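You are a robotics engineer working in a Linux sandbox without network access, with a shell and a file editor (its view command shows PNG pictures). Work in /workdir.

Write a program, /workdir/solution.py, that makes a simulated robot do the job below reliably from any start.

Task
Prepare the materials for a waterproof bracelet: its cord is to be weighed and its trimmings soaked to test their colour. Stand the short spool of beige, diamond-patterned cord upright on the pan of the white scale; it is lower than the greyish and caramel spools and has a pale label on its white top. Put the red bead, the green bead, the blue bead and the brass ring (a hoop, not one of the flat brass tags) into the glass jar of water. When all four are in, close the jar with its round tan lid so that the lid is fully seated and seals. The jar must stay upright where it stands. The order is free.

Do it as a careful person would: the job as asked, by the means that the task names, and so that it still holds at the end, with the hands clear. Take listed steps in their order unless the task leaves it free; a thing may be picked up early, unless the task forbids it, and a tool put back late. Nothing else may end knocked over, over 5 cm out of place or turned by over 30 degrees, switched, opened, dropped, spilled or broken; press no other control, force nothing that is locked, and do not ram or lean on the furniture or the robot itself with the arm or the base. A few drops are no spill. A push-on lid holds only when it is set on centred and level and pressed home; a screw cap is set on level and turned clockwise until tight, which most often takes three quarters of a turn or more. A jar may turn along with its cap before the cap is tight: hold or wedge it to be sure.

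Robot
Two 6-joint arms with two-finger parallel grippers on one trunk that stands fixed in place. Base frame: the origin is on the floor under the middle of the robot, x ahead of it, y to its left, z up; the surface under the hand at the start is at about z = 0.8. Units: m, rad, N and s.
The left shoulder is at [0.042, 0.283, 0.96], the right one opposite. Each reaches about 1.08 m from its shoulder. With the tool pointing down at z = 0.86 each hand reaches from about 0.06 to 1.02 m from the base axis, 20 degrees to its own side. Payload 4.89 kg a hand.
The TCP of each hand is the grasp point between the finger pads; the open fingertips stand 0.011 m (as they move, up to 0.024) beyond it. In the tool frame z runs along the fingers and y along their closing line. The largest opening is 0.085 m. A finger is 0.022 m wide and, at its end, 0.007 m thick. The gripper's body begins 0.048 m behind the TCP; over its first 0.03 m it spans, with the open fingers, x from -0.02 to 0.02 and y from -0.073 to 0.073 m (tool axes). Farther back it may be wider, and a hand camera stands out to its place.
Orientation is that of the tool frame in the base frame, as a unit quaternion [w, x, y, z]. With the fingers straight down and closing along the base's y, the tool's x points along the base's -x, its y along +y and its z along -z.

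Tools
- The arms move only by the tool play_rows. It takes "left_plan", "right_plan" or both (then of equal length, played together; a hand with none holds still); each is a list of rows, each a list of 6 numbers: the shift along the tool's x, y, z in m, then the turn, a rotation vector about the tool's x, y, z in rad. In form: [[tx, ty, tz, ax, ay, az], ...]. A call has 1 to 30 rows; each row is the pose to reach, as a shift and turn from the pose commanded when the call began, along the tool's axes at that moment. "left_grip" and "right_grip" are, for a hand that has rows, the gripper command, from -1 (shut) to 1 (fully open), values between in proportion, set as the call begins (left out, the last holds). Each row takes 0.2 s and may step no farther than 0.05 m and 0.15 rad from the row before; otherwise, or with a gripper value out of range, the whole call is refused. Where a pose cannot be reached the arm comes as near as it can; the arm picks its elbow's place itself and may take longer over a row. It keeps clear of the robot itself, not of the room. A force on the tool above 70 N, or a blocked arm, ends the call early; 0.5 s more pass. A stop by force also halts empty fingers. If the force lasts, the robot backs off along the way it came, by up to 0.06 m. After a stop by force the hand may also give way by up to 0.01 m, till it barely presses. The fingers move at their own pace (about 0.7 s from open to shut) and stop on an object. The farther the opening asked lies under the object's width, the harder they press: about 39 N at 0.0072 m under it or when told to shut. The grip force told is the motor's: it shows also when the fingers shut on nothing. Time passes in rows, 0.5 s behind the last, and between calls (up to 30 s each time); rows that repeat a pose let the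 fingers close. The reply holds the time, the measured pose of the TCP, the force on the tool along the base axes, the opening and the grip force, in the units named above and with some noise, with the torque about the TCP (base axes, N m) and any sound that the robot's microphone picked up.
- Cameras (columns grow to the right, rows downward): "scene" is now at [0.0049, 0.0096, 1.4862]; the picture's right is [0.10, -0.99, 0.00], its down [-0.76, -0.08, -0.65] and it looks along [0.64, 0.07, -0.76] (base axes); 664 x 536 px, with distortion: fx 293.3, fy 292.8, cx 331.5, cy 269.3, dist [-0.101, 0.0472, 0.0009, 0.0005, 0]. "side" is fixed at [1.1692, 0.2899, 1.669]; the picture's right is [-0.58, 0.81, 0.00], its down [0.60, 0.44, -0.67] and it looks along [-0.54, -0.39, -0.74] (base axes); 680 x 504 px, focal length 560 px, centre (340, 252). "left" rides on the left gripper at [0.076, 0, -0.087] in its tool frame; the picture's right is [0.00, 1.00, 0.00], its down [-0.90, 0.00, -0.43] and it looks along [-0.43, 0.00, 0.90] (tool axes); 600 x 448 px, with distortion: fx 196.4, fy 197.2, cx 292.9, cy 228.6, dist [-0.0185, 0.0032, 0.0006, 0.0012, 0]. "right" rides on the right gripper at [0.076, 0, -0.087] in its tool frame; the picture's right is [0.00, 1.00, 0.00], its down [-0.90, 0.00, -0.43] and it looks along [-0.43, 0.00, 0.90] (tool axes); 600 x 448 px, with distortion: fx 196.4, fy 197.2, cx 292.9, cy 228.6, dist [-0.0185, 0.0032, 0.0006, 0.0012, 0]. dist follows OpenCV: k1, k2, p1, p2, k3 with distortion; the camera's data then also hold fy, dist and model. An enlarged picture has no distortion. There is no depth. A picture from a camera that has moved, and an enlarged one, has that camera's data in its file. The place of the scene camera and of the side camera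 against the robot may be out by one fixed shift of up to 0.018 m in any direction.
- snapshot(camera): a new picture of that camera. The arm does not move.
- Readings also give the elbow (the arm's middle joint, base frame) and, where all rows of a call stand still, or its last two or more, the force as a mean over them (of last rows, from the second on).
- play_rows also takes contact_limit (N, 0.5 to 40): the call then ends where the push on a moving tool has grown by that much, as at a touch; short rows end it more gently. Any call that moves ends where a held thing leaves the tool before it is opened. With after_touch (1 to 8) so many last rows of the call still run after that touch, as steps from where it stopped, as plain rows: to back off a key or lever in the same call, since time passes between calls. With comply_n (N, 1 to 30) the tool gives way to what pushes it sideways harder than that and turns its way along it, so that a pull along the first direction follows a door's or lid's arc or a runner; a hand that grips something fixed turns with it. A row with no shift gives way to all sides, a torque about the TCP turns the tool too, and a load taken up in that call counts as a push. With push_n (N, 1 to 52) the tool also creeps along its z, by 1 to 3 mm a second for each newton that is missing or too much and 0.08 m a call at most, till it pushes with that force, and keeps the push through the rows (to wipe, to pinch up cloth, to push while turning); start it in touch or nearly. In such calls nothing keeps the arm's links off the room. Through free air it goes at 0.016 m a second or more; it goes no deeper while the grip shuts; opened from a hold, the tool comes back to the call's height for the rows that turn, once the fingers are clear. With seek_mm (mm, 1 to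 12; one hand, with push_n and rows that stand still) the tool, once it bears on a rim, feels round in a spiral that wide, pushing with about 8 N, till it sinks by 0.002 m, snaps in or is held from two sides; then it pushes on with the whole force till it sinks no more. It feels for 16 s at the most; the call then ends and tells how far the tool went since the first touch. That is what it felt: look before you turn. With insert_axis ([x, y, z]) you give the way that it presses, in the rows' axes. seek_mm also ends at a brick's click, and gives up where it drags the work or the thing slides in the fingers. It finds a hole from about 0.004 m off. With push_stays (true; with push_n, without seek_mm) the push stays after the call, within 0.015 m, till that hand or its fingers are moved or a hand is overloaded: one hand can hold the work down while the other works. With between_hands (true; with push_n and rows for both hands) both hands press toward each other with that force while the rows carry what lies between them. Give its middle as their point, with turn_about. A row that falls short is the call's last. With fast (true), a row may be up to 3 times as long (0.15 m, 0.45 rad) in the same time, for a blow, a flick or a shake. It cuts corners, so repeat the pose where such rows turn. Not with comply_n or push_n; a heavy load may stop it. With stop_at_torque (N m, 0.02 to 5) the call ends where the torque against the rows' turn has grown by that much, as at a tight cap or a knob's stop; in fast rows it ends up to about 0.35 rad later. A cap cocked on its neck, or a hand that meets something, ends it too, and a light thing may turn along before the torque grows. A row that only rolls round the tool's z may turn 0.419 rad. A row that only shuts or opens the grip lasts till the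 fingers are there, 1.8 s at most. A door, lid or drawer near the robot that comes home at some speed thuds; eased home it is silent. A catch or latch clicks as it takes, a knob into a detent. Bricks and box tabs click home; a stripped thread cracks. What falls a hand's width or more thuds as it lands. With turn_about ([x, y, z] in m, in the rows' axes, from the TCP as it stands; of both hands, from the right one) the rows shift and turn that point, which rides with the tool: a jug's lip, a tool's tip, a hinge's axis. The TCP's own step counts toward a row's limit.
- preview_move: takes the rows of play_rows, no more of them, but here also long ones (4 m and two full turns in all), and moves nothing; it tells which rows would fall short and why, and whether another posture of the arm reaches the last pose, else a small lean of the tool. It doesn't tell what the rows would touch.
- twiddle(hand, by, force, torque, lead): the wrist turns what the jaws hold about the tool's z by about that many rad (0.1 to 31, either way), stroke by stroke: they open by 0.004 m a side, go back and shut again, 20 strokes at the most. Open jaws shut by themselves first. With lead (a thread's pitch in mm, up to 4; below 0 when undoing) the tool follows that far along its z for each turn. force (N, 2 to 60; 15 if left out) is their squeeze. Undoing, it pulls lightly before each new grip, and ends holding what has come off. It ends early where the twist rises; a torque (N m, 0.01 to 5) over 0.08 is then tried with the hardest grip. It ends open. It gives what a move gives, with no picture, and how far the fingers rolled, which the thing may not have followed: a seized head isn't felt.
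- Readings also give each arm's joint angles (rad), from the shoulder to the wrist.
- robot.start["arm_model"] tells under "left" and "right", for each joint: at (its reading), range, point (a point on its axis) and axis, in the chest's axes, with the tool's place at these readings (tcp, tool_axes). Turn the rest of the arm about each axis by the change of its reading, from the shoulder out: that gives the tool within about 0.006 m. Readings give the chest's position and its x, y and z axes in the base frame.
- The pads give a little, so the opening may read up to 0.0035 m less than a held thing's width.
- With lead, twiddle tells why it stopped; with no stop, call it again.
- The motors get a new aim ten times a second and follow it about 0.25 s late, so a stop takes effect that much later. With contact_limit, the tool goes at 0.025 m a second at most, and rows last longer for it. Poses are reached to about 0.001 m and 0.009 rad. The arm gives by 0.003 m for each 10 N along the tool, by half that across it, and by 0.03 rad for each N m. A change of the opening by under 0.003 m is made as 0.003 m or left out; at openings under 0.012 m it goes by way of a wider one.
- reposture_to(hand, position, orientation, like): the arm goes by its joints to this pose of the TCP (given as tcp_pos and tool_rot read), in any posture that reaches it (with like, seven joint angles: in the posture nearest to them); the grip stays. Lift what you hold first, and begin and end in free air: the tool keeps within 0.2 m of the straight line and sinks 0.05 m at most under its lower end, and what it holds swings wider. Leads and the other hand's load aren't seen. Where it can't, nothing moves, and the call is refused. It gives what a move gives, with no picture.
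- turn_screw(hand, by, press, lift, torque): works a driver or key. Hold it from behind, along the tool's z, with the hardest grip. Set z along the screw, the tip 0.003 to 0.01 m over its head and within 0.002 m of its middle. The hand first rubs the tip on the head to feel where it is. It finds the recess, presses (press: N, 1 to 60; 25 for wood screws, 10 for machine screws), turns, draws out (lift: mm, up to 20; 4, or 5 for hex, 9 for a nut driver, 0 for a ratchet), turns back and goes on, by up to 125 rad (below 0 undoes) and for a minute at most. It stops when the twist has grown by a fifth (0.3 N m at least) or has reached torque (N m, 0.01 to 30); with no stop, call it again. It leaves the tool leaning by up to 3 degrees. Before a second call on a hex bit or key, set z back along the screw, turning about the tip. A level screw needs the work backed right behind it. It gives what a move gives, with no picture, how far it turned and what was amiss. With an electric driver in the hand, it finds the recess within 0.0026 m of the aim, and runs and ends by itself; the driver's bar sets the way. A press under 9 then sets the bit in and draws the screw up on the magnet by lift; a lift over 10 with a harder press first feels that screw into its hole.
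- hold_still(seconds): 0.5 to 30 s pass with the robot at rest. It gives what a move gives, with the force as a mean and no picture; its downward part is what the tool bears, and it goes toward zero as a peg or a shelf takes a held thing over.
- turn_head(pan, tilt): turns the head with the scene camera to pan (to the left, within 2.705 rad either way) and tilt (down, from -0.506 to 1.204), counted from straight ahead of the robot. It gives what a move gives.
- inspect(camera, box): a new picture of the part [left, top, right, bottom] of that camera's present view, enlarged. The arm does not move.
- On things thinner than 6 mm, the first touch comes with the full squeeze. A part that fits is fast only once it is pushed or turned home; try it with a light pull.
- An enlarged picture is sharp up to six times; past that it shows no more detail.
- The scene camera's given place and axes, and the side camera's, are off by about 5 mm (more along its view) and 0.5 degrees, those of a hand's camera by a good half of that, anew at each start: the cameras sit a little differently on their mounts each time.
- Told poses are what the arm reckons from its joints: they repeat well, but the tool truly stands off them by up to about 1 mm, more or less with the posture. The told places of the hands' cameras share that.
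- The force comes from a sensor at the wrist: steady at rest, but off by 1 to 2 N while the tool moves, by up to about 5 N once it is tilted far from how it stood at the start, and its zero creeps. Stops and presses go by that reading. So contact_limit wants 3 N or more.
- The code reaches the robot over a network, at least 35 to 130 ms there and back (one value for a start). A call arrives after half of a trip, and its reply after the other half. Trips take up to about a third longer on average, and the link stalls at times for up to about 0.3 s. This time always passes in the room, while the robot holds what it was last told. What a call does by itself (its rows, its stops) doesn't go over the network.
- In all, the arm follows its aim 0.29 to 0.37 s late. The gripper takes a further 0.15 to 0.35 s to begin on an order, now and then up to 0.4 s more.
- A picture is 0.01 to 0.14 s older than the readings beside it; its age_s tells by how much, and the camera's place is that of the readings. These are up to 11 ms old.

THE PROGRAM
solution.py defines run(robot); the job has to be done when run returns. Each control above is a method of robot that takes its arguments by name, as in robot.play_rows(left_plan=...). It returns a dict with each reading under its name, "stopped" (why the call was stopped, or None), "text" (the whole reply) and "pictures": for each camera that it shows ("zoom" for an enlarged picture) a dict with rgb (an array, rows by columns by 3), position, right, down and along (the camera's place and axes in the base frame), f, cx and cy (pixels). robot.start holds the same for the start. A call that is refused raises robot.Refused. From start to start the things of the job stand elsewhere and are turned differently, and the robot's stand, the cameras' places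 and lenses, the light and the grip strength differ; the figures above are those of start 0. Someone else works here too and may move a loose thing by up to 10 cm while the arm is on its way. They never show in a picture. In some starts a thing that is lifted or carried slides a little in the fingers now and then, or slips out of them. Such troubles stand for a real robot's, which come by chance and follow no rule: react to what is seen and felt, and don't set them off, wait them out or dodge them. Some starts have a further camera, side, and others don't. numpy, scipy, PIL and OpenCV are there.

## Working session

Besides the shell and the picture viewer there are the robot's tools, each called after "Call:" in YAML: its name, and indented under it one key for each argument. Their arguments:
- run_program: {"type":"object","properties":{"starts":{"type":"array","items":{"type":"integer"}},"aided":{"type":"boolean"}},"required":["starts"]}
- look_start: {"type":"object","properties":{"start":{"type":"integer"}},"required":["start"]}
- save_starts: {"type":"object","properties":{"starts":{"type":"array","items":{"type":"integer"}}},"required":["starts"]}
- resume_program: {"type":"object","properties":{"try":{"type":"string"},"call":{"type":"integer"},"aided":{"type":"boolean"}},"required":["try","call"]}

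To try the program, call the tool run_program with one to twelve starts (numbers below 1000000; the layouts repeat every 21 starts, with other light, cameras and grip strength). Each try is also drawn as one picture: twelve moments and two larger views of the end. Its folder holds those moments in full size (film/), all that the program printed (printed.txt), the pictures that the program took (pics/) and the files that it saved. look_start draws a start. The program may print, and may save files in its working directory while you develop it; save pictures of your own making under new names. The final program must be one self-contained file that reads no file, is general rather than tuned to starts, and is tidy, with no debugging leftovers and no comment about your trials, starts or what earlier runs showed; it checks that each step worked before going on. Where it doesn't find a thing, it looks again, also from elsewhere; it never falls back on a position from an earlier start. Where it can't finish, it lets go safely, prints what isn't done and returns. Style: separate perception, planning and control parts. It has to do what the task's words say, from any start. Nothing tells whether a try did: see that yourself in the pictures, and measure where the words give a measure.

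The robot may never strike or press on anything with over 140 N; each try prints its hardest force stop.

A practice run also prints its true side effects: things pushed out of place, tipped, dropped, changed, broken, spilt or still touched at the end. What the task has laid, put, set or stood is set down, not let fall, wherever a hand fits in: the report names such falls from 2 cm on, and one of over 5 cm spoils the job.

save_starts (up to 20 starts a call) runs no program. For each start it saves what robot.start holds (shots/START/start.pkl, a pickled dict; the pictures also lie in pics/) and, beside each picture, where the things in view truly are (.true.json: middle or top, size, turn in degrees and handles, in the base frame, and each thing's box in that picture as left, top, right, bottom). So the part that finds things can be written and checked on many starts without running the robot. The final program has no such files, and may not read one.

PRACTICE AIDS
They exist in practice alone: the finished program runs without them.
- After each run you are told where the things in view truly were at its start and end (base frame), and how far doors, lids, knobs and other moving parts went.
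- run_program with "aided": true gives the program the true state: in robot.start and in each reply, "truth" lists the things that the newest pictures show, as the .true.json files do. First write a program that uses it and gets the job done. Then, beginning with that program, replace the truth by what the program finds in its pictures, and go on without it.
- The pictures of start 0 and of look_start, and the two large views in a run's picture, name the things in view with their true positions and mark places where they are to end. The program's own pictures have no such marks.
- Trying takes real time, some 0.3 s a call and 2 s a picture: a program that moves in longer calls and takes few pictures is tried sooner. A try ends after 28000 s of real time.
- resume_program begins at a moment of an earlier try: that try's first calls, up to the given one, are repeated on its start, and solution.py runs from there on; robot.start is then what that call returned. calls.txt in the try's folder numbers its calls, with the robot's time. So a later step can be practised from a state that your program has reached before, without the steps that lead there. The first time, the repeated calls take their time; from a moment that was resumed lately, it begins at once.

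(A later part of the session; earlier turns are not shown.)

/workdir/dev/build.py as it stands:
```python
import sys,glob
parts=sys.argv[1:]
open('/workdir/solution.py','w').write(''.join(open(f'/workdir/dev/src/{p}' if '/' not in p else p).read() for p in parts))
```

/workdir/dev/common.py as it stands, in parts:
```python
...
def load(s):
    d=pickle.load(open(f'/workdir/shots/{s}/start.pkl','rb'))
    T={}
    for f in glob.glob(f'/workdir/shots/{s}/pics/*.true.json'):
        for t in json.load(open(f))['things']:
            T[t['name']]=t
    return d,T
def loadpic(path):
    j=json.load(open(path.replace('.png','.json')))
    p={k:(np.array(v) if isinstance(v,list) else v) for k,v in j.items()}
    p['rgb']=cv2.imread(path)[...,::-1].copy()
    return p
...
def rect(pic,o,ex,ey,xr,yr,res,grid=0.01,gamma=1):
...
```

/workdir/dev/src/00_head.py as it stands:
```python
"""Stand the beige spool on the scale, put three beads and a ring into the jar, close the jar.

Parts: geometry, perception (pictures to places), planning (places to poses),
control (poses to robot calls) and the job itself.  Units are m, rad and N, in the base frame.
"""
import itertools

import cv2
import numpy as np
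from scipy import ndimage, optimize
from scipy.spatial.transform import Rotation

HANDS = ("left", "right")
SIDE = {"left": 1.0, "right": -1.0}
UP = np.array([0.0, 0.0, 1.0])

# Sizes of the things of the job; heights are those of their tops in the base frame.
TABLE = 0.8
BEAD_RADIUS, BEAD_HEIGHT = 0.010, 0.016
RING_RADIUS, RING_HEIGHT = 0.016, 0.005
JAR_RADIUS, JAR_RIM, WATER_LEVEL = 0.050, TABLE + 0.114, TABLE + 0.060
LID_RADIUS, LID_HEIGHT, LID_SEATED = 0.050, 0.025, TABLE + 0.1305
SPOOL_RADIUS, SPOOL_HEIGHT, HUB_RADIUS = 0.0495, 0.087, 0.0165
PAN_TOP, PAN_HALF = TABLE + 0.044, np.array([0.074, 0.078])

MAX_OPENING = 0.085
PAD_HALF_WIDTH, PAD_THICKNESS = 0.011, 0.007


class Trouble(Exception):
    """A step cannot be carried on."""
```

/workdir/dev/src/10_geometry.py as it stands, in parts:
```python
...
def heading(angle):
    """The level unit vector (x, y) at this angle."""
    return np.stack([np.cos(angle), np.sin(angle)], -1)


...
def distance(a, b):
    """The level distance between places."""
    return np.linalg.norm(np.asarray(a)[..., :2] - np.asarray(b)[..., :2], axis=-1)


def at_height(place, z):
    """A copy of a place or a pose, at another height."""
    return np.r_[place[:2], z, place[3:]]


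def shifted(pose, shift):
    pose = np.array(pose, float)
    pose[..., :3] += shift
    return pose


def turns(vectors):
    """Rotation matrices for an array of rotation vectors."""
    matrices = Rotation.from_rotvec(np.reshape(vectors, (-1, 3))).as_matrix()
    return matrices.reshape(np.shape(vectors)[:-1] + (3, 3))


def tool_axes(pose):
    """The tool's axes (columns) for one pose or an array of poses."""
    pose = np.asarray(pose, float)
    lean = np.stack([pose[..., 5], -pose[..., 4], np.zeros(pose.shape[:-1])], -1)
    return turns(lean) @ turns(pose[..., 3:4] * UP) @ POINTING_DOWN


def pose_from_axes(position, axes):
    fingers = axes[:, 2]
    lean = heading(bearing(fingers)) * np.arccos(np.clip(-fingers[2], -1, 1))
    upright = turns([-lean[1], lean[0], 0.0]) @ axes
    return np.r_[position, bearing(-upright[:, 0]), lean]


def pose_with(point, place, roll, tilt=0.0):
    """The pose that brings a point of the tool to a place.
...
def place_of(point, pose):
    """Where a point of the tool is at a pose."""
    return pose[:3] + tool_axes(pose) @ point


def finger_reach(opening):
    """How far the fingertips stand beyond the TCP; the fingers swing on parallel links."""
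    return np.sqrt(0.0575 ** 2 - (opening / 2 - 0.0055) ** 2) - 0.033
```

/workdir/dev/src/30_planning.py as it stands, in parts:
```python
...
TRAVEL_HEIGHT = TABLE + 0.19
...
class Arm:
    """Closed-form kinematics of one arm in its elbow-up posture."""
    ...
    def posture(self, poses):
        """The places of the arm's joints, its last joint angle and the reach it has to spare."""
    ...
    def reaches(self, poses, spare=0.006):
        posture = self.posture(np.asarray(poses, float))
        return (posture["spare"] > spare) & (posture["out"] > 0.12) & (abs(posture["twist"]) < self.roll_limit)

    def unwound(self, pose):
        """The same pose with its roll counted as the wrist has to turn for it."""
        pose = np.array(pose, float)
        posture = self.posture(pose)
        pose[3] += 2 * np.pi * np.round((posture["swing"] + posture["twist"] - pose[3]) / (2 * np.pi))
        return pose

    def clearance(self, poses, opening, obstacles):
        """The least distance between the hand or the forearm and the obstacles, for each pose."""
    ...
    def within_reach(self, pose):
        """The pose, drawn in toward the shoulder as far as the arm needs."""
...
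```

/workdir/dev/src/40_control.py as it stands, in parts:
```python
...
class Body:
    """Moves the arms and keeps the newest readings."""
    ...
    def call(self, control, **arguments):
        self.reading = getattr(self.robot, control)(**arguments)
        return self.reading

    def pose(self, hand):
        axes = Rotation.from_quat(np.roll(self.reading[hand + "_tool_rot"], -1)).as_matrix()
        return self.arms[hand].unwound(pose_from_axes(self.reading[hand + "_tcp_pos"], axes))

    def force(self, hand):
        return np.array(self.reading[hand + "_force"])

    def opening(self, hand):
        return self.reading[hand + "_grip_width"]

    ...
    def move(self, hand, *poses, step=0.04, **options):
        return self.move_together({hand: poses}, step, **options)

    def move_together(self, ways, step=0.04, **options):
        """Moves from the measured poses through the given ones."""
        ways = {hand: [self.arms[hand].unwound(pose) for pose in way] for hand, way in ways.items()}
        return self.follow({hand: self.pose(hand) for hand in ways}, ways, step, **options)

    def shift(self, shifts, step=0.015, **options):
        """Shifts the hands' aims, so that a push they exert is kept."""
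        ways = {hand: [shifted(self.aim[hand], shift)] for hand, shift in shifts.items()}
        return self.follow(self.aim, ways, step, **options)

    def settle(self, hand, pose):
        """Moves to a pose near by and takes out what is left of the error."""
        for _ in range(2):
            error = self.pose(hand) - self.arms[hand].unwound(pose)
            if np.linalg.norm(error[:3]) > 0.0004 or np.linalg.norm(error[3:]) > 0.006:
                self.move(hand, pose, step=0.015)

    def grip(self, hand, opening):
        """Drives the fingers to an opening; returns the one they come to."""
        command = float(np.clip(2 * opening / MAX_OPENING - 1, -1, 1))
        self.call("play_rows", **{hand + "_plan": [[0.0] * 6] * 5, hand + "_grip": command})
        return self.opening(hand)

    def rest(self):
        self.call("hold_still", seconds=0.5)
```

View /workdir/dev/a.png

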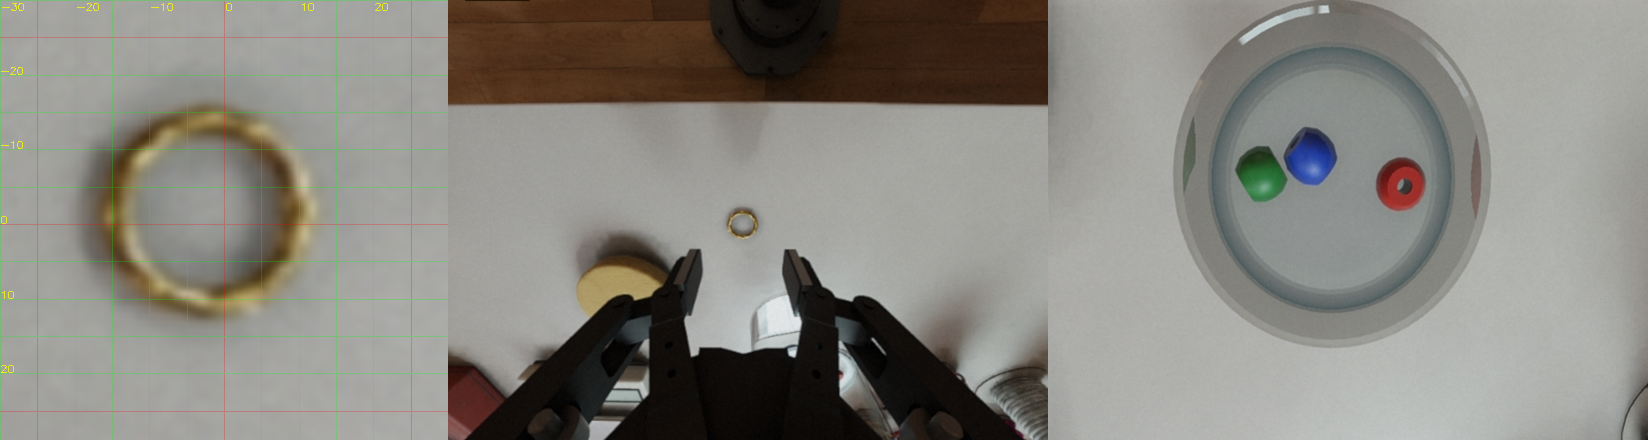

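```bash
cd /workdir/dev && cat > explib.py <<'E'

import time as _time
def log(*a):
    with open('log.txt','a') as f: print(*a,file=f)
def note(o): return ' | '.join(l for l in o['text'].split('\n') if not any(l.startswith(x) for x in('left_','right_','time','chest','head','left joints','right joints')))
KNOWN={}
def truth(b,cam='scene'):
    o=b.robot.snapshot(camera=cam)
    for t in o['truth']: KNOWN[t['name']]=t
    return o
def T(n):
    t=KNOWN[n]; return np.array(t.get('centre',t.get('top')))
PARK={h:np.array([0.35,SIDE[h]*0.55,1.15,0,0,0]) for h in HANDS}
SP='beige diamond cord spool'
def true_obstacles():
    off=T('scale pan')[:2]-[0.878,-0.325]
    cy=[(.778,.168,.046,.918),(.797,.316,.05,.912),(.995,.218,.05,.912),(1.067,.048,.05,.914),(1.117,.158,.05,.914),(1.055,.329,.05,.888),(.95,.38,.05,.89)]
    cy+=[(.845+x,-.325+y,.058,.846) for x in(-.075,0,.075) for y in(-.043,.043)]
    cy=[(x+off[0],y+off[1],r,t) for x,y,r,t in cy]
    j=T('glass storage jar'); cy.append((j[0],j[1],.05,.914))
    return cy
E
cat > exp2.py <<'E'
def pinch_pose(place,roll,tilt,finger,depth,bank=0,w=0.052):
    corner=np.array([-PAD_HALF_WIDTH,finger*(w+PAD_THICKNESS)/2,finger_reach(w)])
    p=pose_with(corner,at_height(place,TABLE+SPOOL_HEIGHT-depth),roll,tilt)
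    if bank:
        R=turns(np.r_[-heading(roll),0]*(-bank*finger))@tool_axes(p)
        p=pose_from_axes(at_height(place,TABLE+SPOOL_HEIGHT-depth)-R@corner,R)
    return p
def run(robot):
    t0=_time.time()
    b=Body(robot)
    b.move_together({h:[PARK[h]] for h in HANDS}); truth(b)
    jar=T('glass storage jar')
    name='brass lead ring'; p=T(name); size=0.029
    h=min(HANDS,key=lambda h:max(distance(p,b.arms[h].base),distance(jar,b.arms[h].base)))
    b.grip(h,0.042)
    for z in (1.0,0.88):
        b.move(h,np.r_[p[:2],z,0,0,0]); truth(b,h); p=T(name)
    g=pose_with([0,0,finger_reach(0.042)],[p[0],p[1],TABLE],0.0)
    b.move(h,at_height(g,0.835)); b.settle(h,at_height(g,0.835))
    log(b.move(h,shifted(g,-0.005*UP),contact_limit=3,step=0.003),b.pose(h).round(4),b.force(h),'expected',g[2].round(4),note(b.reading))
    b.move(h,shifted(b.pose(h),0.0014*UP)); log(b.pose(h).round(4),b.force(h))
    w=b.grip(h,size-0.009); log('grip',w,b.force(h),b.reading[h+'_gripper_force'],b.pose(h).round(4))
    log(b.move(h,at_height(g,0.97)),b.opening(h)); truth(b,h); log('held',T(name),KNOWN[name].get('tilt'),b.pose(h).round(4))
    r=pose_with([0,0,finger_reach(size)],[jar[0],jar[1],JAR_RIM-0.035],0.0)
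    log(b.move(h,at_height(r,0.97)),b.opening(h))
    log(b.move(h,r,contact_limit=4),b.pose(h).round(4),b.force(h))
    w=b.grip(h,size+0.006); log('open',w,b.force(h),note(b.reading))
    b.move(h,at_height(r,0.99)); log(note(b.reading)); b.move(h,PARK[h]); truth(b); log(T(name),T('glass storage jar'),b.reading['time'],_time.time()-t0)
    rng=np.random.default_rng(int(jar[0]*1e4))
    for depth,bank in ((0.004,0),(0.006,0),(0.004,0.1),(0.003,0.1),(0.005,0.1),(0.005,0),(0.004,0.05),(0.003,0.15)):
        sp=T(SP); obs=true_obstacles(); opts=[]
        for hh in HANDS:
            A=b.arms[hh]
            C=[(f,az,th) for f in(1,-1) for az in np.radians(np.arange(-100,101,4)) for th in np.radians([40,45])]
            P=np.array([pinch_pose(sp,az+np.pi,th,f,depth,bank) for f,az,th in C])
            ok=A.reaches(P)&A.reaches(shifted(P,0.05*UP))&(A.clearance(P,0.052,obs)>0.006)
            opts.append([(hh,C[i],P[i]) for i in np.nonzero(ok)[0]])
        opts=max(opts,key=len); 
        h,(f,az,th),P=opts[rng.integers(len(opts))]
        A=b.arms[h]
        b.move(h,A.within_reach(at_height(b.pose(h),max(1.0,b.pose(h)[2]))),A.within_reach(at_height(P,1.0)),shifted(P,0.04*UP)); b.grip(h,0.052)
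        truth(b,h); sp=T(SP); P=pinch_pose(sp,az+np.pi,th,f,depth,bank)
        b.settle(h,shifted(P,0.012*UP)); f0=b.force(h)
        st=b.move(h,shifted(P,(depth-0.012)*UP),contact_limit=3,step=0.003); sink=depth+P[2]-b.pose(h)[2]; fs=b.force(h)-f0
        b.settle(h,P)
        w=b.grip(h,0.03); fg=b.force(h)-f0
        st=b.shift({h:0.015*UP},step=0.005); b.rest(); fl=b.force(h)-f0; w1=b.opening(h)
        truth(b,h); z1=T(SP)[2]; t1=KNOWN[SP]['tilt']
        R=tool_axes(b.aim[h]); rows=[np.r_[R.T@np.array(d),0,0,0].tolist() for d in [(0,0,.02),(0,0,0)]*2+[(0,.01,0),(0,-.01,0)]*2+[(.005,0,0),(-.015,0,0)]*2+[(0,0,0)]]
        st2=b.call('play_rows',**{h+'_plan':rows})['stopped']; b.call('hold_still',seconds=4)
        truth(b,h); z2=T(SP)[2]; t2=KNOWN[SP]['tilt']
        log(f"{h} n={len(opts)} f={f} az={np.degrees(az):.0f} rel={(np.degrees(az)-KNOWN[SP]['yaw'])%360:.0f} th={np.degrees(th):.0f} d={depth} bank={bank} sink={sink*1e3:.1f} fs={fs.round(1)} w={w} fg={fg.round(1)} fl={fl.round(1)} w1={w1} z={z1},{z2} tilt={t1},{t2} w2={b.opening(h)} {st} {st2}")
        b.move(h,shifted(P,-0.002*UP),contact_limit=3,step=0.003); b.grip(h,0.052); b.move(h,shifted(P,0.05*UP)); truth(b,h)
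    log(b.reading['time'],_time.time()-t0)
E
python3 build.py 00_head.py 10_geometry.py 30_planning.py 40_control.py /workdir/dev/explib.py /workdir/dev/exp2.py
cat > /tmp/t2.py <<'E'
exec(open('/workdir/solution.py').read())
p=pinch_pose(np.array([.9,0,0]),np.pi,0.7,1,0.004,0.1)
for f in(1,-1): print(place_of(np.array([-PAD_HALF_WIDTH,f*(0.059)/2,finger_reach(0.052)]),p))
E
python3 /tmp/t2.py
```

```text
[9.0000000e-01 6.9388939e-18 8.8300000e-01]
[0.9        0.05870525 0.87710983]
```

Call:
run_program:
  starts: [19,12,4]
  aided: true

```text
start 19: the program ran to its end; ended at 329 s after 178 calls; force stops 0; side effects: none; picture: runs/014_start19/film.png
truly, at the start (base frame, m): beige diamond cord spool middle [0.921, 0.109, 0.843], turned -81.0 degrees; scale pan top [0.878, -0.325, 0.844], turned -90.0 degrees; red bead middle [0.57, 0.13, 0.808], turned -90.0 degrees; glass storage jar middle [0.65, -0.05, 0.857], turned -90.0 degrees; green bead middle [0.59, 0.23, 0.808], turned -90.0 degrees; blue bead middle [0.53, 0.03, 0.808], turned -90.0 degrees; brass lead ring middle [0.52, -0.11, 0.802], turned -90.0 degrees; lid middle [0.6, -0.23, 0.813], turned -90.0 degrees; scale's ON key middle [0.763, -0.335, 0.838], slid to -0.0 (shut 0.0, open 0.004); scale's ZERO key middle [0.763, -0.363, 0.838], slid to -0.0 (shut 0.0, open 0.004); scale's gram and metre key middle [0.763, -0.391, 0.838], slid to -0.0 (shut 0.0, open 0.004)
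truly, at the end (base frame, m): beige diamond cord spool middle [0.921, 0.102, 0.843], turned -86.0 degrees; scale pan top [0.878, -0.325, 0.844], turned -90.0 degrees; red bead middle [0.57, 0.13, 0.808], turned -90.0 degrees; glass storage jar middle [0.65, -0.05, 0.857], turned -90.0 degrees; green bead middle [0.59, 0.23, 0.808], turned -90.0 degrees; blue bead middle [0.53, 0.03, 0.808], turned -90.0 degrees; brass lead ring middle [0.652, -0.049, 0.807], turned -90.0 degrees; pink camouflage cord spool middle [0.778, 0.168, 0.859], turned -63.0 degrees; pink camouflage cord end middle [0.834, 0.171, 0.804]; neon red cord spool middle [0.995, 0.218, 0.856], turned -69.0 degrees; neon red cord end middle [0.994, 0.19, 0.805]; caramel cord spool middle [1.067, 0.048, 0.857], turned -90.0 degrees; caramel cord end middle [1.033, 0.028, 0.804]; white cord spool middle [0.797, 0.316, 0.856], turned -90.0 degrees; neon yellow cord spool middle [1.117, 0.158, 0.857], turned -79.0 degrees; fuchsia cord spool middle [0.941, 0.351, 0.843], turned -52.0 degrees
truly, parts that move: scale's ON key slides from 0 (shut) to 4 (open) mm: -0 at the start, -0 to -0 on the way, -0 at the end; scale's ZERO key slides from 0 (shut) to 4 (open) mm: -0 at the start, -0 to -0 on the way, -0 at the end; scale's gram and metre key slides from 0 (shut) to 4 (open) mm: -0 at the start, -0 to -0 on the way, -0 at the end; scale pan slides from -2 (shut) to 8 (open) mm: -0 at the start, -0 to -0 on the way, -0 at the end

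start 12: the program ran to its end; ended at 341 s after 185 calls; force stops 0; side effects: none; picture: runs/014_start12/film.png
truly, at the start (base frame, m): beige diamond cord spool middle [0.971, 0.259, 0.843], turned -81.0 degrees; scale pan top [0.929, -0.175, 0.844], turned -90.0 degrees; red bead middle [0.785, 0.107, 0.808], turned 51.0 degrees; glass storage jar middle [0.896, 0.137, 0.857], turned 91.0 degrees; green bead middle [0.768, 0.488, 0.808], turned -50.0 degrees; blue bead middle [0.611, 0.185, 0.808], turned 159.0 degrees; brass lead ring middle [0.511, 0.093, 0.802], turned -53.0 degrees; pink camouflage cord spool middle [0.828, 0.318, 0.859], turned -63.0 degrees; white cord spool middle [0.847, 0.466, 0.856], turned -90.0 degrees; lid middle [0.65, -0.08, 0.813], turned -90.0 degrees
truly, at the end (base frame, m): beige diamond cord spool middle [0.967, 0.26, 0.843], turned -81.0 degrees; scale pan top [0.929, -0.175, 0.844], turned -90.0 degrees; red bead middle [0.785, 0.107, 0.808], turned 51.0 degrees; glass storage jar middle [0.896, 0.137, 0.857], turned 91.0 degrees; green bead middle [0.768, 0.488, 0.808], turned -50.0 degrees; blue bead middle [0.611, 0.185, 0.808], turned 159.0 degrees; brass lead ring middle [0.896, 0.139, 0.807], turned -50.0 degrees; pink camouflage cord spool middle [0.828, 0.318, 0.859], turned -63.0 degrees; pink camouflage cord end middle [0.883, 0.321, 0.804]; neon red cord spool middle [1.045, 0.368, 0.856], turned -69.0 degrees; neon red cord end middle [1.044, 0.341, 0.805]; caramel cord spool middle [1.117, 0.198, 0.857], turned -90.0 degrees; caramel cord end middle [1.083, 0.179, 0.804]; white cord spool middle [0.847, 0.466, 0.856], turned -90.0 degrees; neon yellow cord spool middle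 [1.167, 0.308, 0.857], turned -79.0 degrees; fuchsia cord spool middle [0.991, 0.501, 0.843], turned -52.0 degrees
truly, parts that move: scale's ON key slides from 0 (shut) to 4 (open) mm: -0 at the start, -0 to -0 on the way, -0 at the end; scale's ZERO key slides from 0 (shut) to 4 (open) mm: -0 at the start, -0 to -0 on the way, -0 at the end; scale's gram and metre key slides from 0 (shut) to 4 (open) mm: -0 at the start, -0 to -0 on the way, -0 at the end; scale pan slides from -2 (shut) to 8 (open) mm: -0 at the start, -0 to -0 on the way, -0 at the end

start 4: the program ran to its end; ended at 313 s after 177 calls; force stops 0; side effects: none; picture: runs/014_start4/film.png
truly, at the start (base frame, m): beige diamond cord spool middle [0.96, -0.009, 0.843], turned -93.0 degrees; scale pan top [0.928, -0.375, 0.844], turned -90.0 degrees; red bead middle [0.519, 0.062, 0.808], turned 132.0 degrees; glass storage jar middle [0.819, -0.161, 0.857], turned 47.0 degrees; green bead middle [0.607, 0.38, 0.808], turned -151.0 degrees; blue bead middle [0.588, 0.138, 0.808], turned 49.0 degrees; brass lead ring middle [0.612, -0.012, 0.802], turned 67.0 degrees; lid middle [0.65, -0.28, 0.813], turned -90.0 degrees; pink camouflage cord spool middle [0.828, 0.118, 0.859], turned -63.0 degrees; white cord spool middle [0.847, 0.266, 0.856], turned -90.0 degrees
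truly, at the end (base frame, m): beige diamond cord spool middle [0.972, -0.021, 0.843], turned -89.0 degrees; scale pan top [0.928, -0.375, 0.844], turned -90.0 degrees; red bead middle [0.519, 0.062, 0.808], turned 132.0 degrees; glass storage jar middle [0.819, -0.161, 0.857], turned 47.0 degrees; green bead middle [0.607, 0.38, 0.808], turned -151.0 degrees; blue bead middle [0.588, 0.138, 0.808], turned 49.0 degrees; brass lead ring middle [0.82, -0.161, 0.807], turned 69.0 degrees; caramel cord spool middle [1.117, -0.002, 0.857], turned -90.0 degrees; caramel cord end middle [1.083, -0.022, 0.804]; pink camouflage cord spool middle [0.828, 0.118, 0.859], turned -63.0 degrees; pink camouflage cord end middle [0.884, 0.121, 0.804]; grey weighing dish middle [1.09, -0.18, 0.809], turned -90.0 degrees; neon red cord spool middle [1.045, 0.168, 0.856], turned -69.0 degrees; neon red cord end middle [1.044, 0.14, 0.805]; neon yellow cord spool middle [1.167, 0.108, 0.857], turned -79.0 degrees; orange and purple cord spool middle [1.244, -0.069, 0.856], turned -96.0 degrees
truly, parts that move: scale's ON key slides from 0 (shut) to 4 (open) mm: -0 at the start, -0 to -0 on the way, -0 at the end; scale's ZERO key slides from 0 (shut) to 4 (open) mm: -0 at the start, -0 to -0 on the way, -0 at the end; scale pan slides from -2 (shut) to 8 (open) mm: -0 at the start, -0 to -0 on the way, -0 at the end; scale's gram and metre key slides from 0 (shut) to 4 (open) mm: -0 at the start, -0 to -0 on the way, -0 at the end
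```

```bash
cd /workdir; for d in $(ls -d runs/* | tail -3); do echo $d; cat $d/log.txt; done
```

```text
runs/014_start12
stopped in row 8 (left hand): the force on the tool changed by as much as was asked; the commanded pose now lies on the row's line, as far along as the tool got [ 0.5109  0.0935  0.8216  0.      0.     -0.006 ] [-0.1 -0.2  0.9] expected 0.8224 stopped in row 8 (left hand): the force on the tool changed by as much as was asked; the commanded pose now lies on the row's line, as far along as the tool got
[ 0.5109  0.0937  0.8227  0.      0.     -0.008 ] [-0.3  0.   0.1]
grip 0.0296 [0.4 0.2 0.8] 29.0 [ 0.511   0.0937  0.8231  0.      0.     -0.008 ]
None 0.0296
held [0.511 0.092 0.949] 1 [ 0.5108  0.0921  0.9702 -0.     -0.006   0.    ]
None 0.0296
None [ 0.8964  0.1376  0.9029 -0.      0.002   0.    ] [-0.4 -0.1  0. ]
open 0.0356 [-0.5 -0.2 -0.2] 

[0.896 0.139 0.807] [0.896 0.137 0.857] 36.6 63.50598359107971
left n=99 f=-1 az=-84 rel=357 th=45 d=0.004 bank=0 sink=8.9 fs=[-0.3  0.   0.2] w=0.0416 fg=[0.6 0.4 0.4] fl=[-0.2 -0.2 -2. ] w1=0.0416 z=0.858,0.858 tilt=0,0 w2=0.0416 None None
left n=93 f=1 az=48 rel=130 th=45 d=0.006 bank=0 sink=9.0 fs=[ 0.5 -0.2  1.3] w=0.042 fg=[ 1.1 -1.2  1.8] fl=[ 0.2  0.1 -2.4] w1=0.042 z=0.858,0.858 tilt=0,0 w2=0.042 None None
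left n=61 f=-1 az=-48 rel=33 th=40 d=0.004 bank=0.1 sink=7.8 fs=[-0.3  0.5  0.7] w=0.042 fg=[-0.8 -0.4  2.6] fl=[-0.4  0.  -0.2] w1=0.0304 z=0.849,0.843 tilt=7,0 w2=0.0304 stopped in row 6 (left hand): the held thing left the tool; the commanded pose is now the measured one None
left n=80 f=1 az=16 rel=97 th=40 d=0.003 bank=0.1 sink=9.0 fs=[-1.2  0.4  0.3] w=0.0416 fg=[-0.3  0.4  1.8] fl=[-0.6  0.  -2.2] w1=0.0412 z=0.857,0.856 tilt=2,2 w2=0.0412 None None
left n=53 f=1 az=-28 rel=52 th=45 d=0.005 bank=0.1 sink=8.3 fs=[-0.2 -0.4  0.5] w=0.0424 fg=[-0.4 -0.5  0.1] fl=[-0.1 -0.1 -2. ] w1=0.0424 z=0.858,0.858 tilt=0,0 w2=0.0424 None None
left n=94 f=-1 az=-64 rel=17 th=45 d=0.005 bank=0 sink=8.1 fs=[0.  0.3 0.3] w=0.042 fg=[-0.7  0.1  2.1] fl=[-0.1 -0.1 -2.8] w1=0.042 z=0.858,0.857 tilt=0,0 w2=0.042 None None
left n=92 f=1 az=56 rel=136 th=45 d=0.004 bank=0.05 sink=8.9 fs=[0.  0.2 0.7] w=0.042 fg=[-0.5  0.6  0.3] fl=[-0.4  0.2 -2. ] w1=0.042 z=0.858,0.858 tilt=0,0 w2=0.042 None None
left n=40 f=-1 az=-68 rel=13 th=45 d=0.003 bank=0.15 sink=8.2 fs=[ 1.  -0.5  0.1] w=0.0416 fg=[-0.1 -0.2  0.8] fl=[ 0.  -0.4 -2.4] w1=0.0416 z=0.857,0.857 tilt=0,1 w2=0.0416 None None
341.1 584.4722893238068
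runs/014_start19
stopped in row 8 (right hand): the force on the tool changed by as much as was asked; the commanded pose now lies on the row's line, as far along as the tool got [ 0.52   -0.1102  0.8219  0.      0.      0.    ] [0.3 0.6 1.2] expected 0.8224 stopped in row 8 (right hand): the force on the tool changed by as much as was asked; the commanded pose now lies on the row's line, as far along as the tool got
[ 0.5198 -0.1102  0.823   0.      0.      0.    ] [0.2 0.4 0. ]
grip 0.03 [ 0.2 -0.1  1.6] 27.5 [ 0.52   -0.1101  0.8236  0.      0.     -0.006 ]
None 0.03
held [ 0.519 -0.11   0.948] 1 [ 0.5195 -0.1103  0.9699  0.     -0.004   0.004 ]
None 0.03
None [ 0.6505 -0.0499  0.9033 -0.      0.006  -0.008 ] [-0.2 -0.4  0.3]
open 0.0348 [ 0.  -0.3  0.3] 

[ 0.652 -0.049  0.807] [ 0.65  -0.05   0.857] 36.5 66.991708278656
left n=104 f=-1 az=-92 rel=351 th=40 d=0.004 bank=0 sink=7.4 fs=[-1.4  1.2  0.9] w=0.042 fg=[-0.7  0.4  1.1] fl=[-0.1  0.8 -2.3] w1=0.0412 z=0.857,0.857 tilt=2,2 w2=0.0412 None None
left n=104 f=-1 az=36 rel=119 th=45 d=0.006 bank=0 sink=7.4 fs=[0.8 0.  0.4] w=0.0416 fg=[ 1.2 -0.1  1.8] fl=[ 0.5 -0.3 -2. ] w1=0.0416 z=0.857,0.857 tilt=1,1 w2=0.0416 None None
left n=83 f=1 az=40 rel=123 th=40 d=0.004 bank=0.1 sink=7.6 fs=[ 0.7 -0.4  0.4] w=0.042 fg=[ 0.4 -0.2  0.9] fl=[-0.5  0.  -2.6] w1=0.042 z=0.858,0.858 tilt=0,0 w2=0.042 None None
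left n=84 f=-1 az=-80 rel=3 th=40 d=0.003 bank=0.1 sink=7.6 fs=[0.3 0.  0.6] w=0.042 fg=[1.4 0.6 2.5] fl=[ 0.7 -0.1 -1.9] w1=0.042 z=0.858,0.858 tilt=0,0 w2=0.042 None None
left n=79 f=-1 az=28 rel=111 th=40 d=0.005 bank=0.1 sink=8.0 fs=[-0.4  0.1  0.2] w=0.0424 fg=[ 1.1 -0.4  0.9] fl=[ 0.6 -0.2 -3.9] w1=0.0424 z=0.858,0.857 tilt=0,0 w2=0.0424 None None
left n=109 f=1 az=12 rel=98 th=40 d=0.005 bank=0 sink=8.1 fs=[ 0.1 -0.2  0.6] w=0.0428 fg=[ 0.2 -0.6  1.6] fl=[-0.5  0.  -0.1] w1=0.0296 z=0.843,0.843 tilt=0,0 w2=0.0296 stopped in row 6 (left hand): the held thing left the tool; the commanded pose is now the measured one None
left n=100 f=1 az=-80 rel=6 th=45 d=0.004 bank=0.05 sink=8.0 fs=[ 0.4 -1.  -0.6] w=0.042 fg=[-0.2 -0.9  0. ] fl=[-0.4 -0.6 -2.6] w1=0.042 z=0.858,0.858 tilt=0,1 w2=0.042 None None
left n=76 f=-1 az=-92 rel=354 th=40 d=0.003 bank=0.15 sink=7.5 fs=[ 0.6  1.  -1.4] w=0.0416 fg=[ 0.1  0.1 -0.3] fl=[-0.1 -0.5 -3. ] w1=0.0416 z=0.858,0.857 tilt=0,0 w2=0.0416 None None
328.5 532.1926641464233
runs/014_start4
stopped in row 8 (right hand): the force on the tool changed by as much as was asked; the commanded pose now lies on the row's line, as far along as the tool got [ 0.6118 -0.012   0.8222  0.      0.     -0.002 ] [0.3 0.3 0.9] expected 0.8224 stopped in row 8 (right hand): the force on the tool changed by as much as was asked; the commanded pose now lies on the row's line, as far along as the tool got
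[ 0.6117 -0.0119  0.8233 -0.      0.      0.006 ] [0.2 0.4 0.3]
grip 0.0296 [0.2 0.4 0.6] 34.8 [ 0.6118 -0.0121  0.8239 -0.      0.      0.006 ]
None 0.0296
held [ 0.612 -0.012  0.948] 1 [ 0.6116 -0.0122  0.9698  0.      0.004   0.    ]
None 0.0296
None [ 0.8195 -0.1608  0.9032  0.      0.      0.    ] [0.2 0.3 0.5]
open 0.0355 [0.5 0.1 0.5] 

[ 0.82  -0.161  0.807] [ 0.819 -0.161  0.857] 37.1 65.10545802116394
right n=83 f=-1 az=52 rel=143 th=40 d=0.004 bank=0 sink=7.8 fs=[ 0.  -1.   0.9] w=0.042 fg=[ 0.3 -1.4  0.7] fl=[ 0.2 -0.4 -2.2] w1=0.0411 z=0.856,0.843 tilt=2,0 w2=0.0304 None stopped in row 4 (right hand): the held thing left the tool; the commanded pose is now the measured one
right n=81 f=1 az=-4 rel=87 th=40 d=0.006 bank=0 sink=7.7 fs=[ 0.1 -0.1  0.7] w=0.0432 fg=[0.4 1.  2.5] fl=[-0.3  0.2 -0.4] w1=0.0296 z=0.843,0.843 tilt=0,0 w2=0.0296 stopped in row 6 (right hand): the held thing left the tool; the commanded pose is now the measured one None
right n=83 f=1 az=-12 rel=77 th=45 d=0.004 bank=0.1 sink=7.8 fs=[-0.2 -0.5  0.7] w=0.0428 fg=[ 0.6 -0.5  1.7] fl=[ 0.2 -0.1 -1.1] w1=0.0296 z=0.843,0.843 tilt=0,0 w2=0.0296 stopped in row 6 (right hand): the held thing left the tool; the commanded pose is now the measured one None
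right n=86 f=1 az=32 rel=121 th=40 d=0.003 bank=0.1 sink=7.5 fs=[ 1.  -0.5  1.1] w=0.0417 fg=[ 0.9 -0.8  1. ] fl=[ 0.3  0.  -2.2] w1=0.0417 z=0.858,0.858 tilt=0,0 w2=0.0417 None None
right n=86 f=1 az=32 rel=120 th=40 d=0.005 bank=0.1 sink=7.1 fs=[-0.5 -0.2  0.3] w=0.0417 fg=[-0.1  0.   2.3] fl=[ 0.1  0.4 -2.3] w1=0.0417 z=0.856,0.856 tilt=1,1 w2=0.0417 None None
right n=81 f=-1 az=60 rel=150 th=45 d=0.005 bank=0 sink=8.1 fs=[-0.1 -0.5 -0.1] w=0.0428 fg=[-0.1 -0.5  0.7] fl=[-0.4 -0.3 -3.4] w1=0.0408 z=0.854,0.843 tilt=5,0 w2=0.0299 None stopped in row 4 (right hand): the held thing left the tool; the commanded pose is now the measured one
right n=77 f=-1 az=56 rel=145 th=40 d=0.004 bank=0.05 sink=7.3 fs=[-0.1 -0.4  0.9] w=0.0423 fg=[ 1.1 -0.6  2.1] fl=[ 0.   0.1 -1.8] w1=0.0411 z=0.855,0.855 tilt=3,3 w2=0.0411 None None
right n=81 f=-1 az=-28 rel=61 th=45 d=0.003 bank=0.15 sink=6.3 fs=[0.1 0.3 0.4] w=0.042 fg=[0.3 0.2 0.6] fl=[-0.3  0.5 -2.6] w1=0.042 z=0.858,0.858 tilt=0,0 w2=0.042 None None
312.5 526.6382133960724
```

```bash
cd /workdir; python3 - <<'E'
import sys; sys.path.insert(0,'dev')
from common import *
import glob
ims=[]
for s,c,yaw in ((19,(0.921,0.109),-81),(12,(0.971,0.259),-81),(4,(0.96,-0.009),-93)):
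    f=sorted(glob.glob(f'runs/014_start{s}/pics/*.png'))
    f=[x for x in f if not '000_' in x and 'scene' not in x][3]
    p=loadpic(f); a=np.radians(yaw)
    ims.append(rect(p,[*c,0.886],[np.cos(a),np.sin(a),0],[np.sin(a),-np.cos(a),0],(-.06,.06),(-.06,.06),0.12/440,grid=0,gamma=0.6)[:440,:440])
    last=p
cv2.imwrite('dev/a.png',np.vstack([np.hstack(ims),np.pad(last['rgb'],((0,0),(0,720),(0,0)))])[...,::-1])
E
```

```text
(no output)
```

View /workdir/dev/a.png

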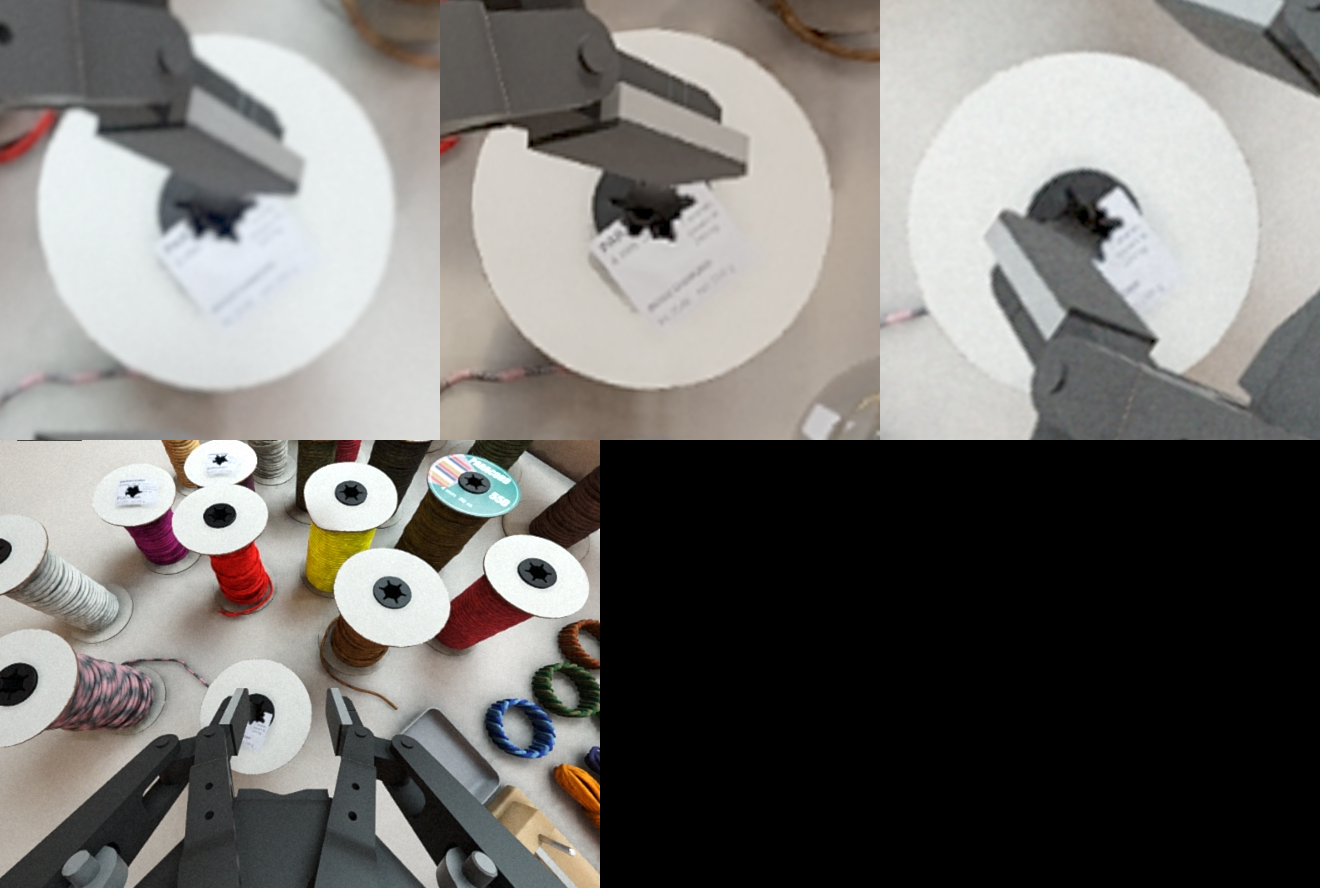

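```bash
cd /workdir/dev && df -h /workdir | tail -1 && cat > src/20_camera.py <<'E'

# ------------------------------------------------------------------------------------------------
# Perception
#
# Pictures are redrawn as plans: views from straight above onto a level plane, at true scale, with
# colours as shares of the table's own.  Things are found in the plan at the height of their tops.
# ------------------------------------------------------------------------------------------------

class Camera:
    """A pinhole camera; its axes are the picture's right, down and the way it looks."""

    def __init__(self, picture):
        self.position = np.array(picture["position"], float)
        self.axes = np.array([picture[name] for name in ("right", "down", "along")], float).T
        self.focal = np.array([picture["f"], picture.get("fy", picture["f"])], float)
        self.middle = np.array([picture["cx"], picture["cy"]], float)
        self.radial = picture["dist"][:2] if picture.get("dist") is not None else (0.0, 0.0)
        self.size = np.array(picture["rgb"].shape[1::-1])

    def moved(self, turn, shift, about=np.zeros(3)):
        """This camera after a turn (a matrix) about a point and a shift."""
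        camera = copy.copy(self)
        camera.position, camera.axes = about + turn @ (self.position - about) + shift, turn @ self.axes
        return camera

    def pixels(self, points):
        seen = (np.asarray(points) - self.position) @ self.axes
        flat = seen[..., :2] / np.maximum(seen[..., 2:], 1e-3)
        square = np.minimum((flat ** 2).sum(-1, keepdims=True), 3.0)
        return self.middle + self.focal * flat * (1 + self.radial[0] * square + self.radial[1] * square ** 2)

    def box_around(self, centre, half):
        """The part of the picture that shows a level square, or None if it is out of view."""
        corners = self.pixels(centre + half * np.array([[1, 1, 0], [1, -1, 0], [-1, 1, 0], [-1, -1, 0]]))
        low, high = np.clip(corners.min(0), 0, self.size), np.clip(corners.max(0), 0, self.size)
        return [int(v) for v in (*low, *high)] if (high - low).min() > 20 else None

E
sed -i 's/^import itertools/import copy\nimport itertools/' src/00_head.py
cat >> src/30_planning.py <<'E'

CAMERA_MOUNT = np.array([0.076, 0.0, -0.087])
ROLLS = np.radians(np.arange(-180, 180, 10))


def viewpoints(arm, target, tilt, aside, height=TRAVEL_HEIGHT):
    """Reachable poses from which the hand camera sees a target, `aside` rad off the tool's axis."""
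    ray = np.array([-np.sin(aside), 0.0, np.cos(aside)])
    camera_height = place_of(CAMERA_MOUNT, np.r_[0.0, 0.0, height, 0.0, -tilt, 0.0])[2]
    sighted = CAMERA_MOUNT + ray * (camera_height - target[2]) / np.cos(tilt - aside)
    poses = np.array([arm.unwound(pose_with(sighted, target, roll, tilt)) for roll in ROLLS])
    return poses[arm.reaches(poses)]


def plan_look(arm, now, target, height=TRAVEL_HEIGHT):
    """The pose that looks down on a target as steeply as the arm can, with little turning."""
    for tilt, aside in ((0.0, 0.0), (0.35, 0.3), (0.7, 0.35), (0.7, 0.0)):
        poses = viewpoints(arm, target, tilt, aside, height)
        if len(poses):
            return poses[np.argmin(abs(poses[:, 3] - now[3]))]
    return None


def plan_calibration(arm, target):
    """Poses that show the hand camera one target from several sides and distances."""
    chosen = []
    for share, aside, rise in ((0.0, 0.3, 0.0), (0.33, 0.0, 0.07), (0.67, 0.3, 0.07), (1.0, 0.0, 0.0)):
        poses = viewpoints(arm, target, 0.0, aside, TRAVEL_HEIGHT + rise)
        if len(poses):
            middle = arm.posture(poses)["swing"].mean()
            chosen.append(poses[np.argmin(abs(poses[:, 3] - middle - (share - 0.5) * 1.5 * np.pi))])
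    return chosen

E
cat > collect.py <<'E'
META=[]
def run(robot):
    b=Body(robot); S=robot.start
    cams={k:Camera(v) for k,v in S['pictures'].items()}
    start={h:b.pose(h) for h in HANDS}
    def cam_now(c):
        if c=='scene': return cams[c]
        p=b.pose(c); return cams[c].moved(tool_axes(p)@tool_axes(start[c]).T,p[:3]-start[c][:3],start[c][:3])
    def shot(label,c,centre=None,half=None):
        if centre is None: o=robot.snapshot(camera=c)
        else: o=robot.inspect(camera=c,box=cam_now(c).box_around(np.array(centre),half))
        for t in o['truth']: KNOWN[t['name']]=t
        META.append(dict(label=label,cam=c,centre=centre,half=half,pose=None if c=='scene' else b.pose(c),opening=None if c=='scene' else b.opening(c),truth=copy.deepcopy(KNOWN)))
        import pickle; pickle.dump(META,open('meta.pkl','wb'))
    def go(h,p):
        A=b.arms[h]
        st=b.move(h,p)
        if st or np.linalg.norm(b.pose(h)[:3]-p[:3])>0.005: log('bad move',h,p.round(3),b.pose(h).round(3),note(b.reading))
    for t in S['truth']: KNOWN[t['name']]=t
    b.move_together({h:[PARK[h]] for h in HANDS}); shot('scene','scene')
    for x in(0.5,0.92):
        for y in(-0.27,0.27): shot('tile','scene',[x,y,0.83],np.array([0.24,0.31,0]))
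    best=lambda p:min(HANDS,key=lambda h:distance(p,b.arms[h].base))
    for h in ('right','left'):
        A=b.arms[h]
        for p in plan_calibration(A,at_height(T('lid'),0.825)):
            go(h,p); shot('calib',h,at_height(T('lid'),0.825),0.07)
        for n in('red bead','green bead','blue bead','brass lead ring'):
            if best(T(n))!=h: continue
            p=np.r_[T(n)[:2],TRAVEL_HEIGHT,b.pose(h)[3],0,0]
            if not A.reaches(p): p[3]=0
            go(h,p); shot(n,h,T(n),0.13)
        j=at_height(T('glass storage jar'),JAR_RIM)
        if best(j)==h: go(h,plan_look(A,b.pose(h),j)); shot('jar',h,j,0.085)
        s=at_height(T(SP),0.887)
        if best(s)==h:
            go(h,plan_look(A,b.pose(h),s,TRAVEL_HEIGHT+0.1)); shot('spools',h)
            P=viewpoints(A,s,0.7,0.35); go(h,P[np.argmin(abs(P[:,3]-b.pose(h)[3]))]); shot('spool',h,s,0.07); shot('spools2',h)
        s=T('scale pan')-[0.04,0,0]
        if best(s)==h: go(h,plan_look(A,b.pose(h),s)); shot('scale',h,s,0.15)
        go(h,PARK[h])
    log(b.reading['time'])
E
python3 build.py 00_head.py 10_geometry.py 20_camera.py 30_planning.py 40_control.py /workdir/dev/explib.py /workdir/dev/collect.py
cat > /tmp/t2.py <<'E'
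import sys; sys.path.insert(0,'/workdir/dev')
from common import load
exec(open('/workdir/solution.py').read())
for s in (0,4,12,10):
    d,Tr=load(s)
    for h in HANDS:
        A=Arm(h,d); print(s,h,[p[3].round(2) for p in plan_calibration(A,at_height(np.array(Tr['lid']['centre']),.825))], len(viewpoints(A,at_height(np.array(Tr[SP]['centre']),.887),.7,.35)), plan_look(A,np.zeros(6),at_height(np.array(Tr[SP]['centre']),.887),1.09))
print(d['pictures']['scene'].keys())
E
python3 /tmp/t2.py
```

```text
/dev/vda        252G  1.9G   80G   3% /
0 left [np.float64(-3.14), np.float64(-2.62), np.float64(0.0), np.float64(1.57)] 12 [ 0.90344377  0.11246084  1.09        2.0943951   0.175      -0.30310889]
0 right [np.float64(-2.27), np.float64(-0.7), np.float64(0.87), np.float64(2.44)] 8 [ 0.9114499  -0.0535454   1.09       -1.74532925  0.12155372  0.68936543]
4 left [np.float64(-3.67), np.float64(1.57)] 10 [ 0.91952421  0.10220633  1.09        1.91986218  0.2394141  -0.65778483]
4 right [np.float64(-2.27), np.float64(-0.87), np.float64(0.87), np.float64(2.44)] 10 [ 0.91952421 -0.12020633  1.09       -1.91986218  0.2394141   0.65778483]
12 left [np.float64(-2.97), np.float64(-1.4), np.float64(0.35), np.float64(1.75)] 13 [ 0.94244377  0.30846084  1.09        2.0943951   0.175      -0.30310889]
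12 right [np.float64(-2.09), np.float64(-0.52), np.float64(1.05), np.float64(2.62)] 0 [ 0.87853436  0.00495274  1.09       -1.91986218  0.2394141   0.65778483]
10 left [np.float64(-3.14), np.float64(-1.57), np.float64(0.0), np.float64(1.57)] 17 [ 0.84799353  0.16441664  1.09        1.22173048 -0.         -0.        ]
10 right [np.float64(-2.09), np.float64(-0.52), np.float64(1.05), np.float64(2.62)] 13 [ 0.81208253  0.0367552   1.09       -1.74532925  0.06077686  0.34468271]
dict_keys(['position', 'right', 'down', 'along', 'f', 'cx', 'cy', 'fy', 'dist', 'model', 'age_s', 'rgb'])
```

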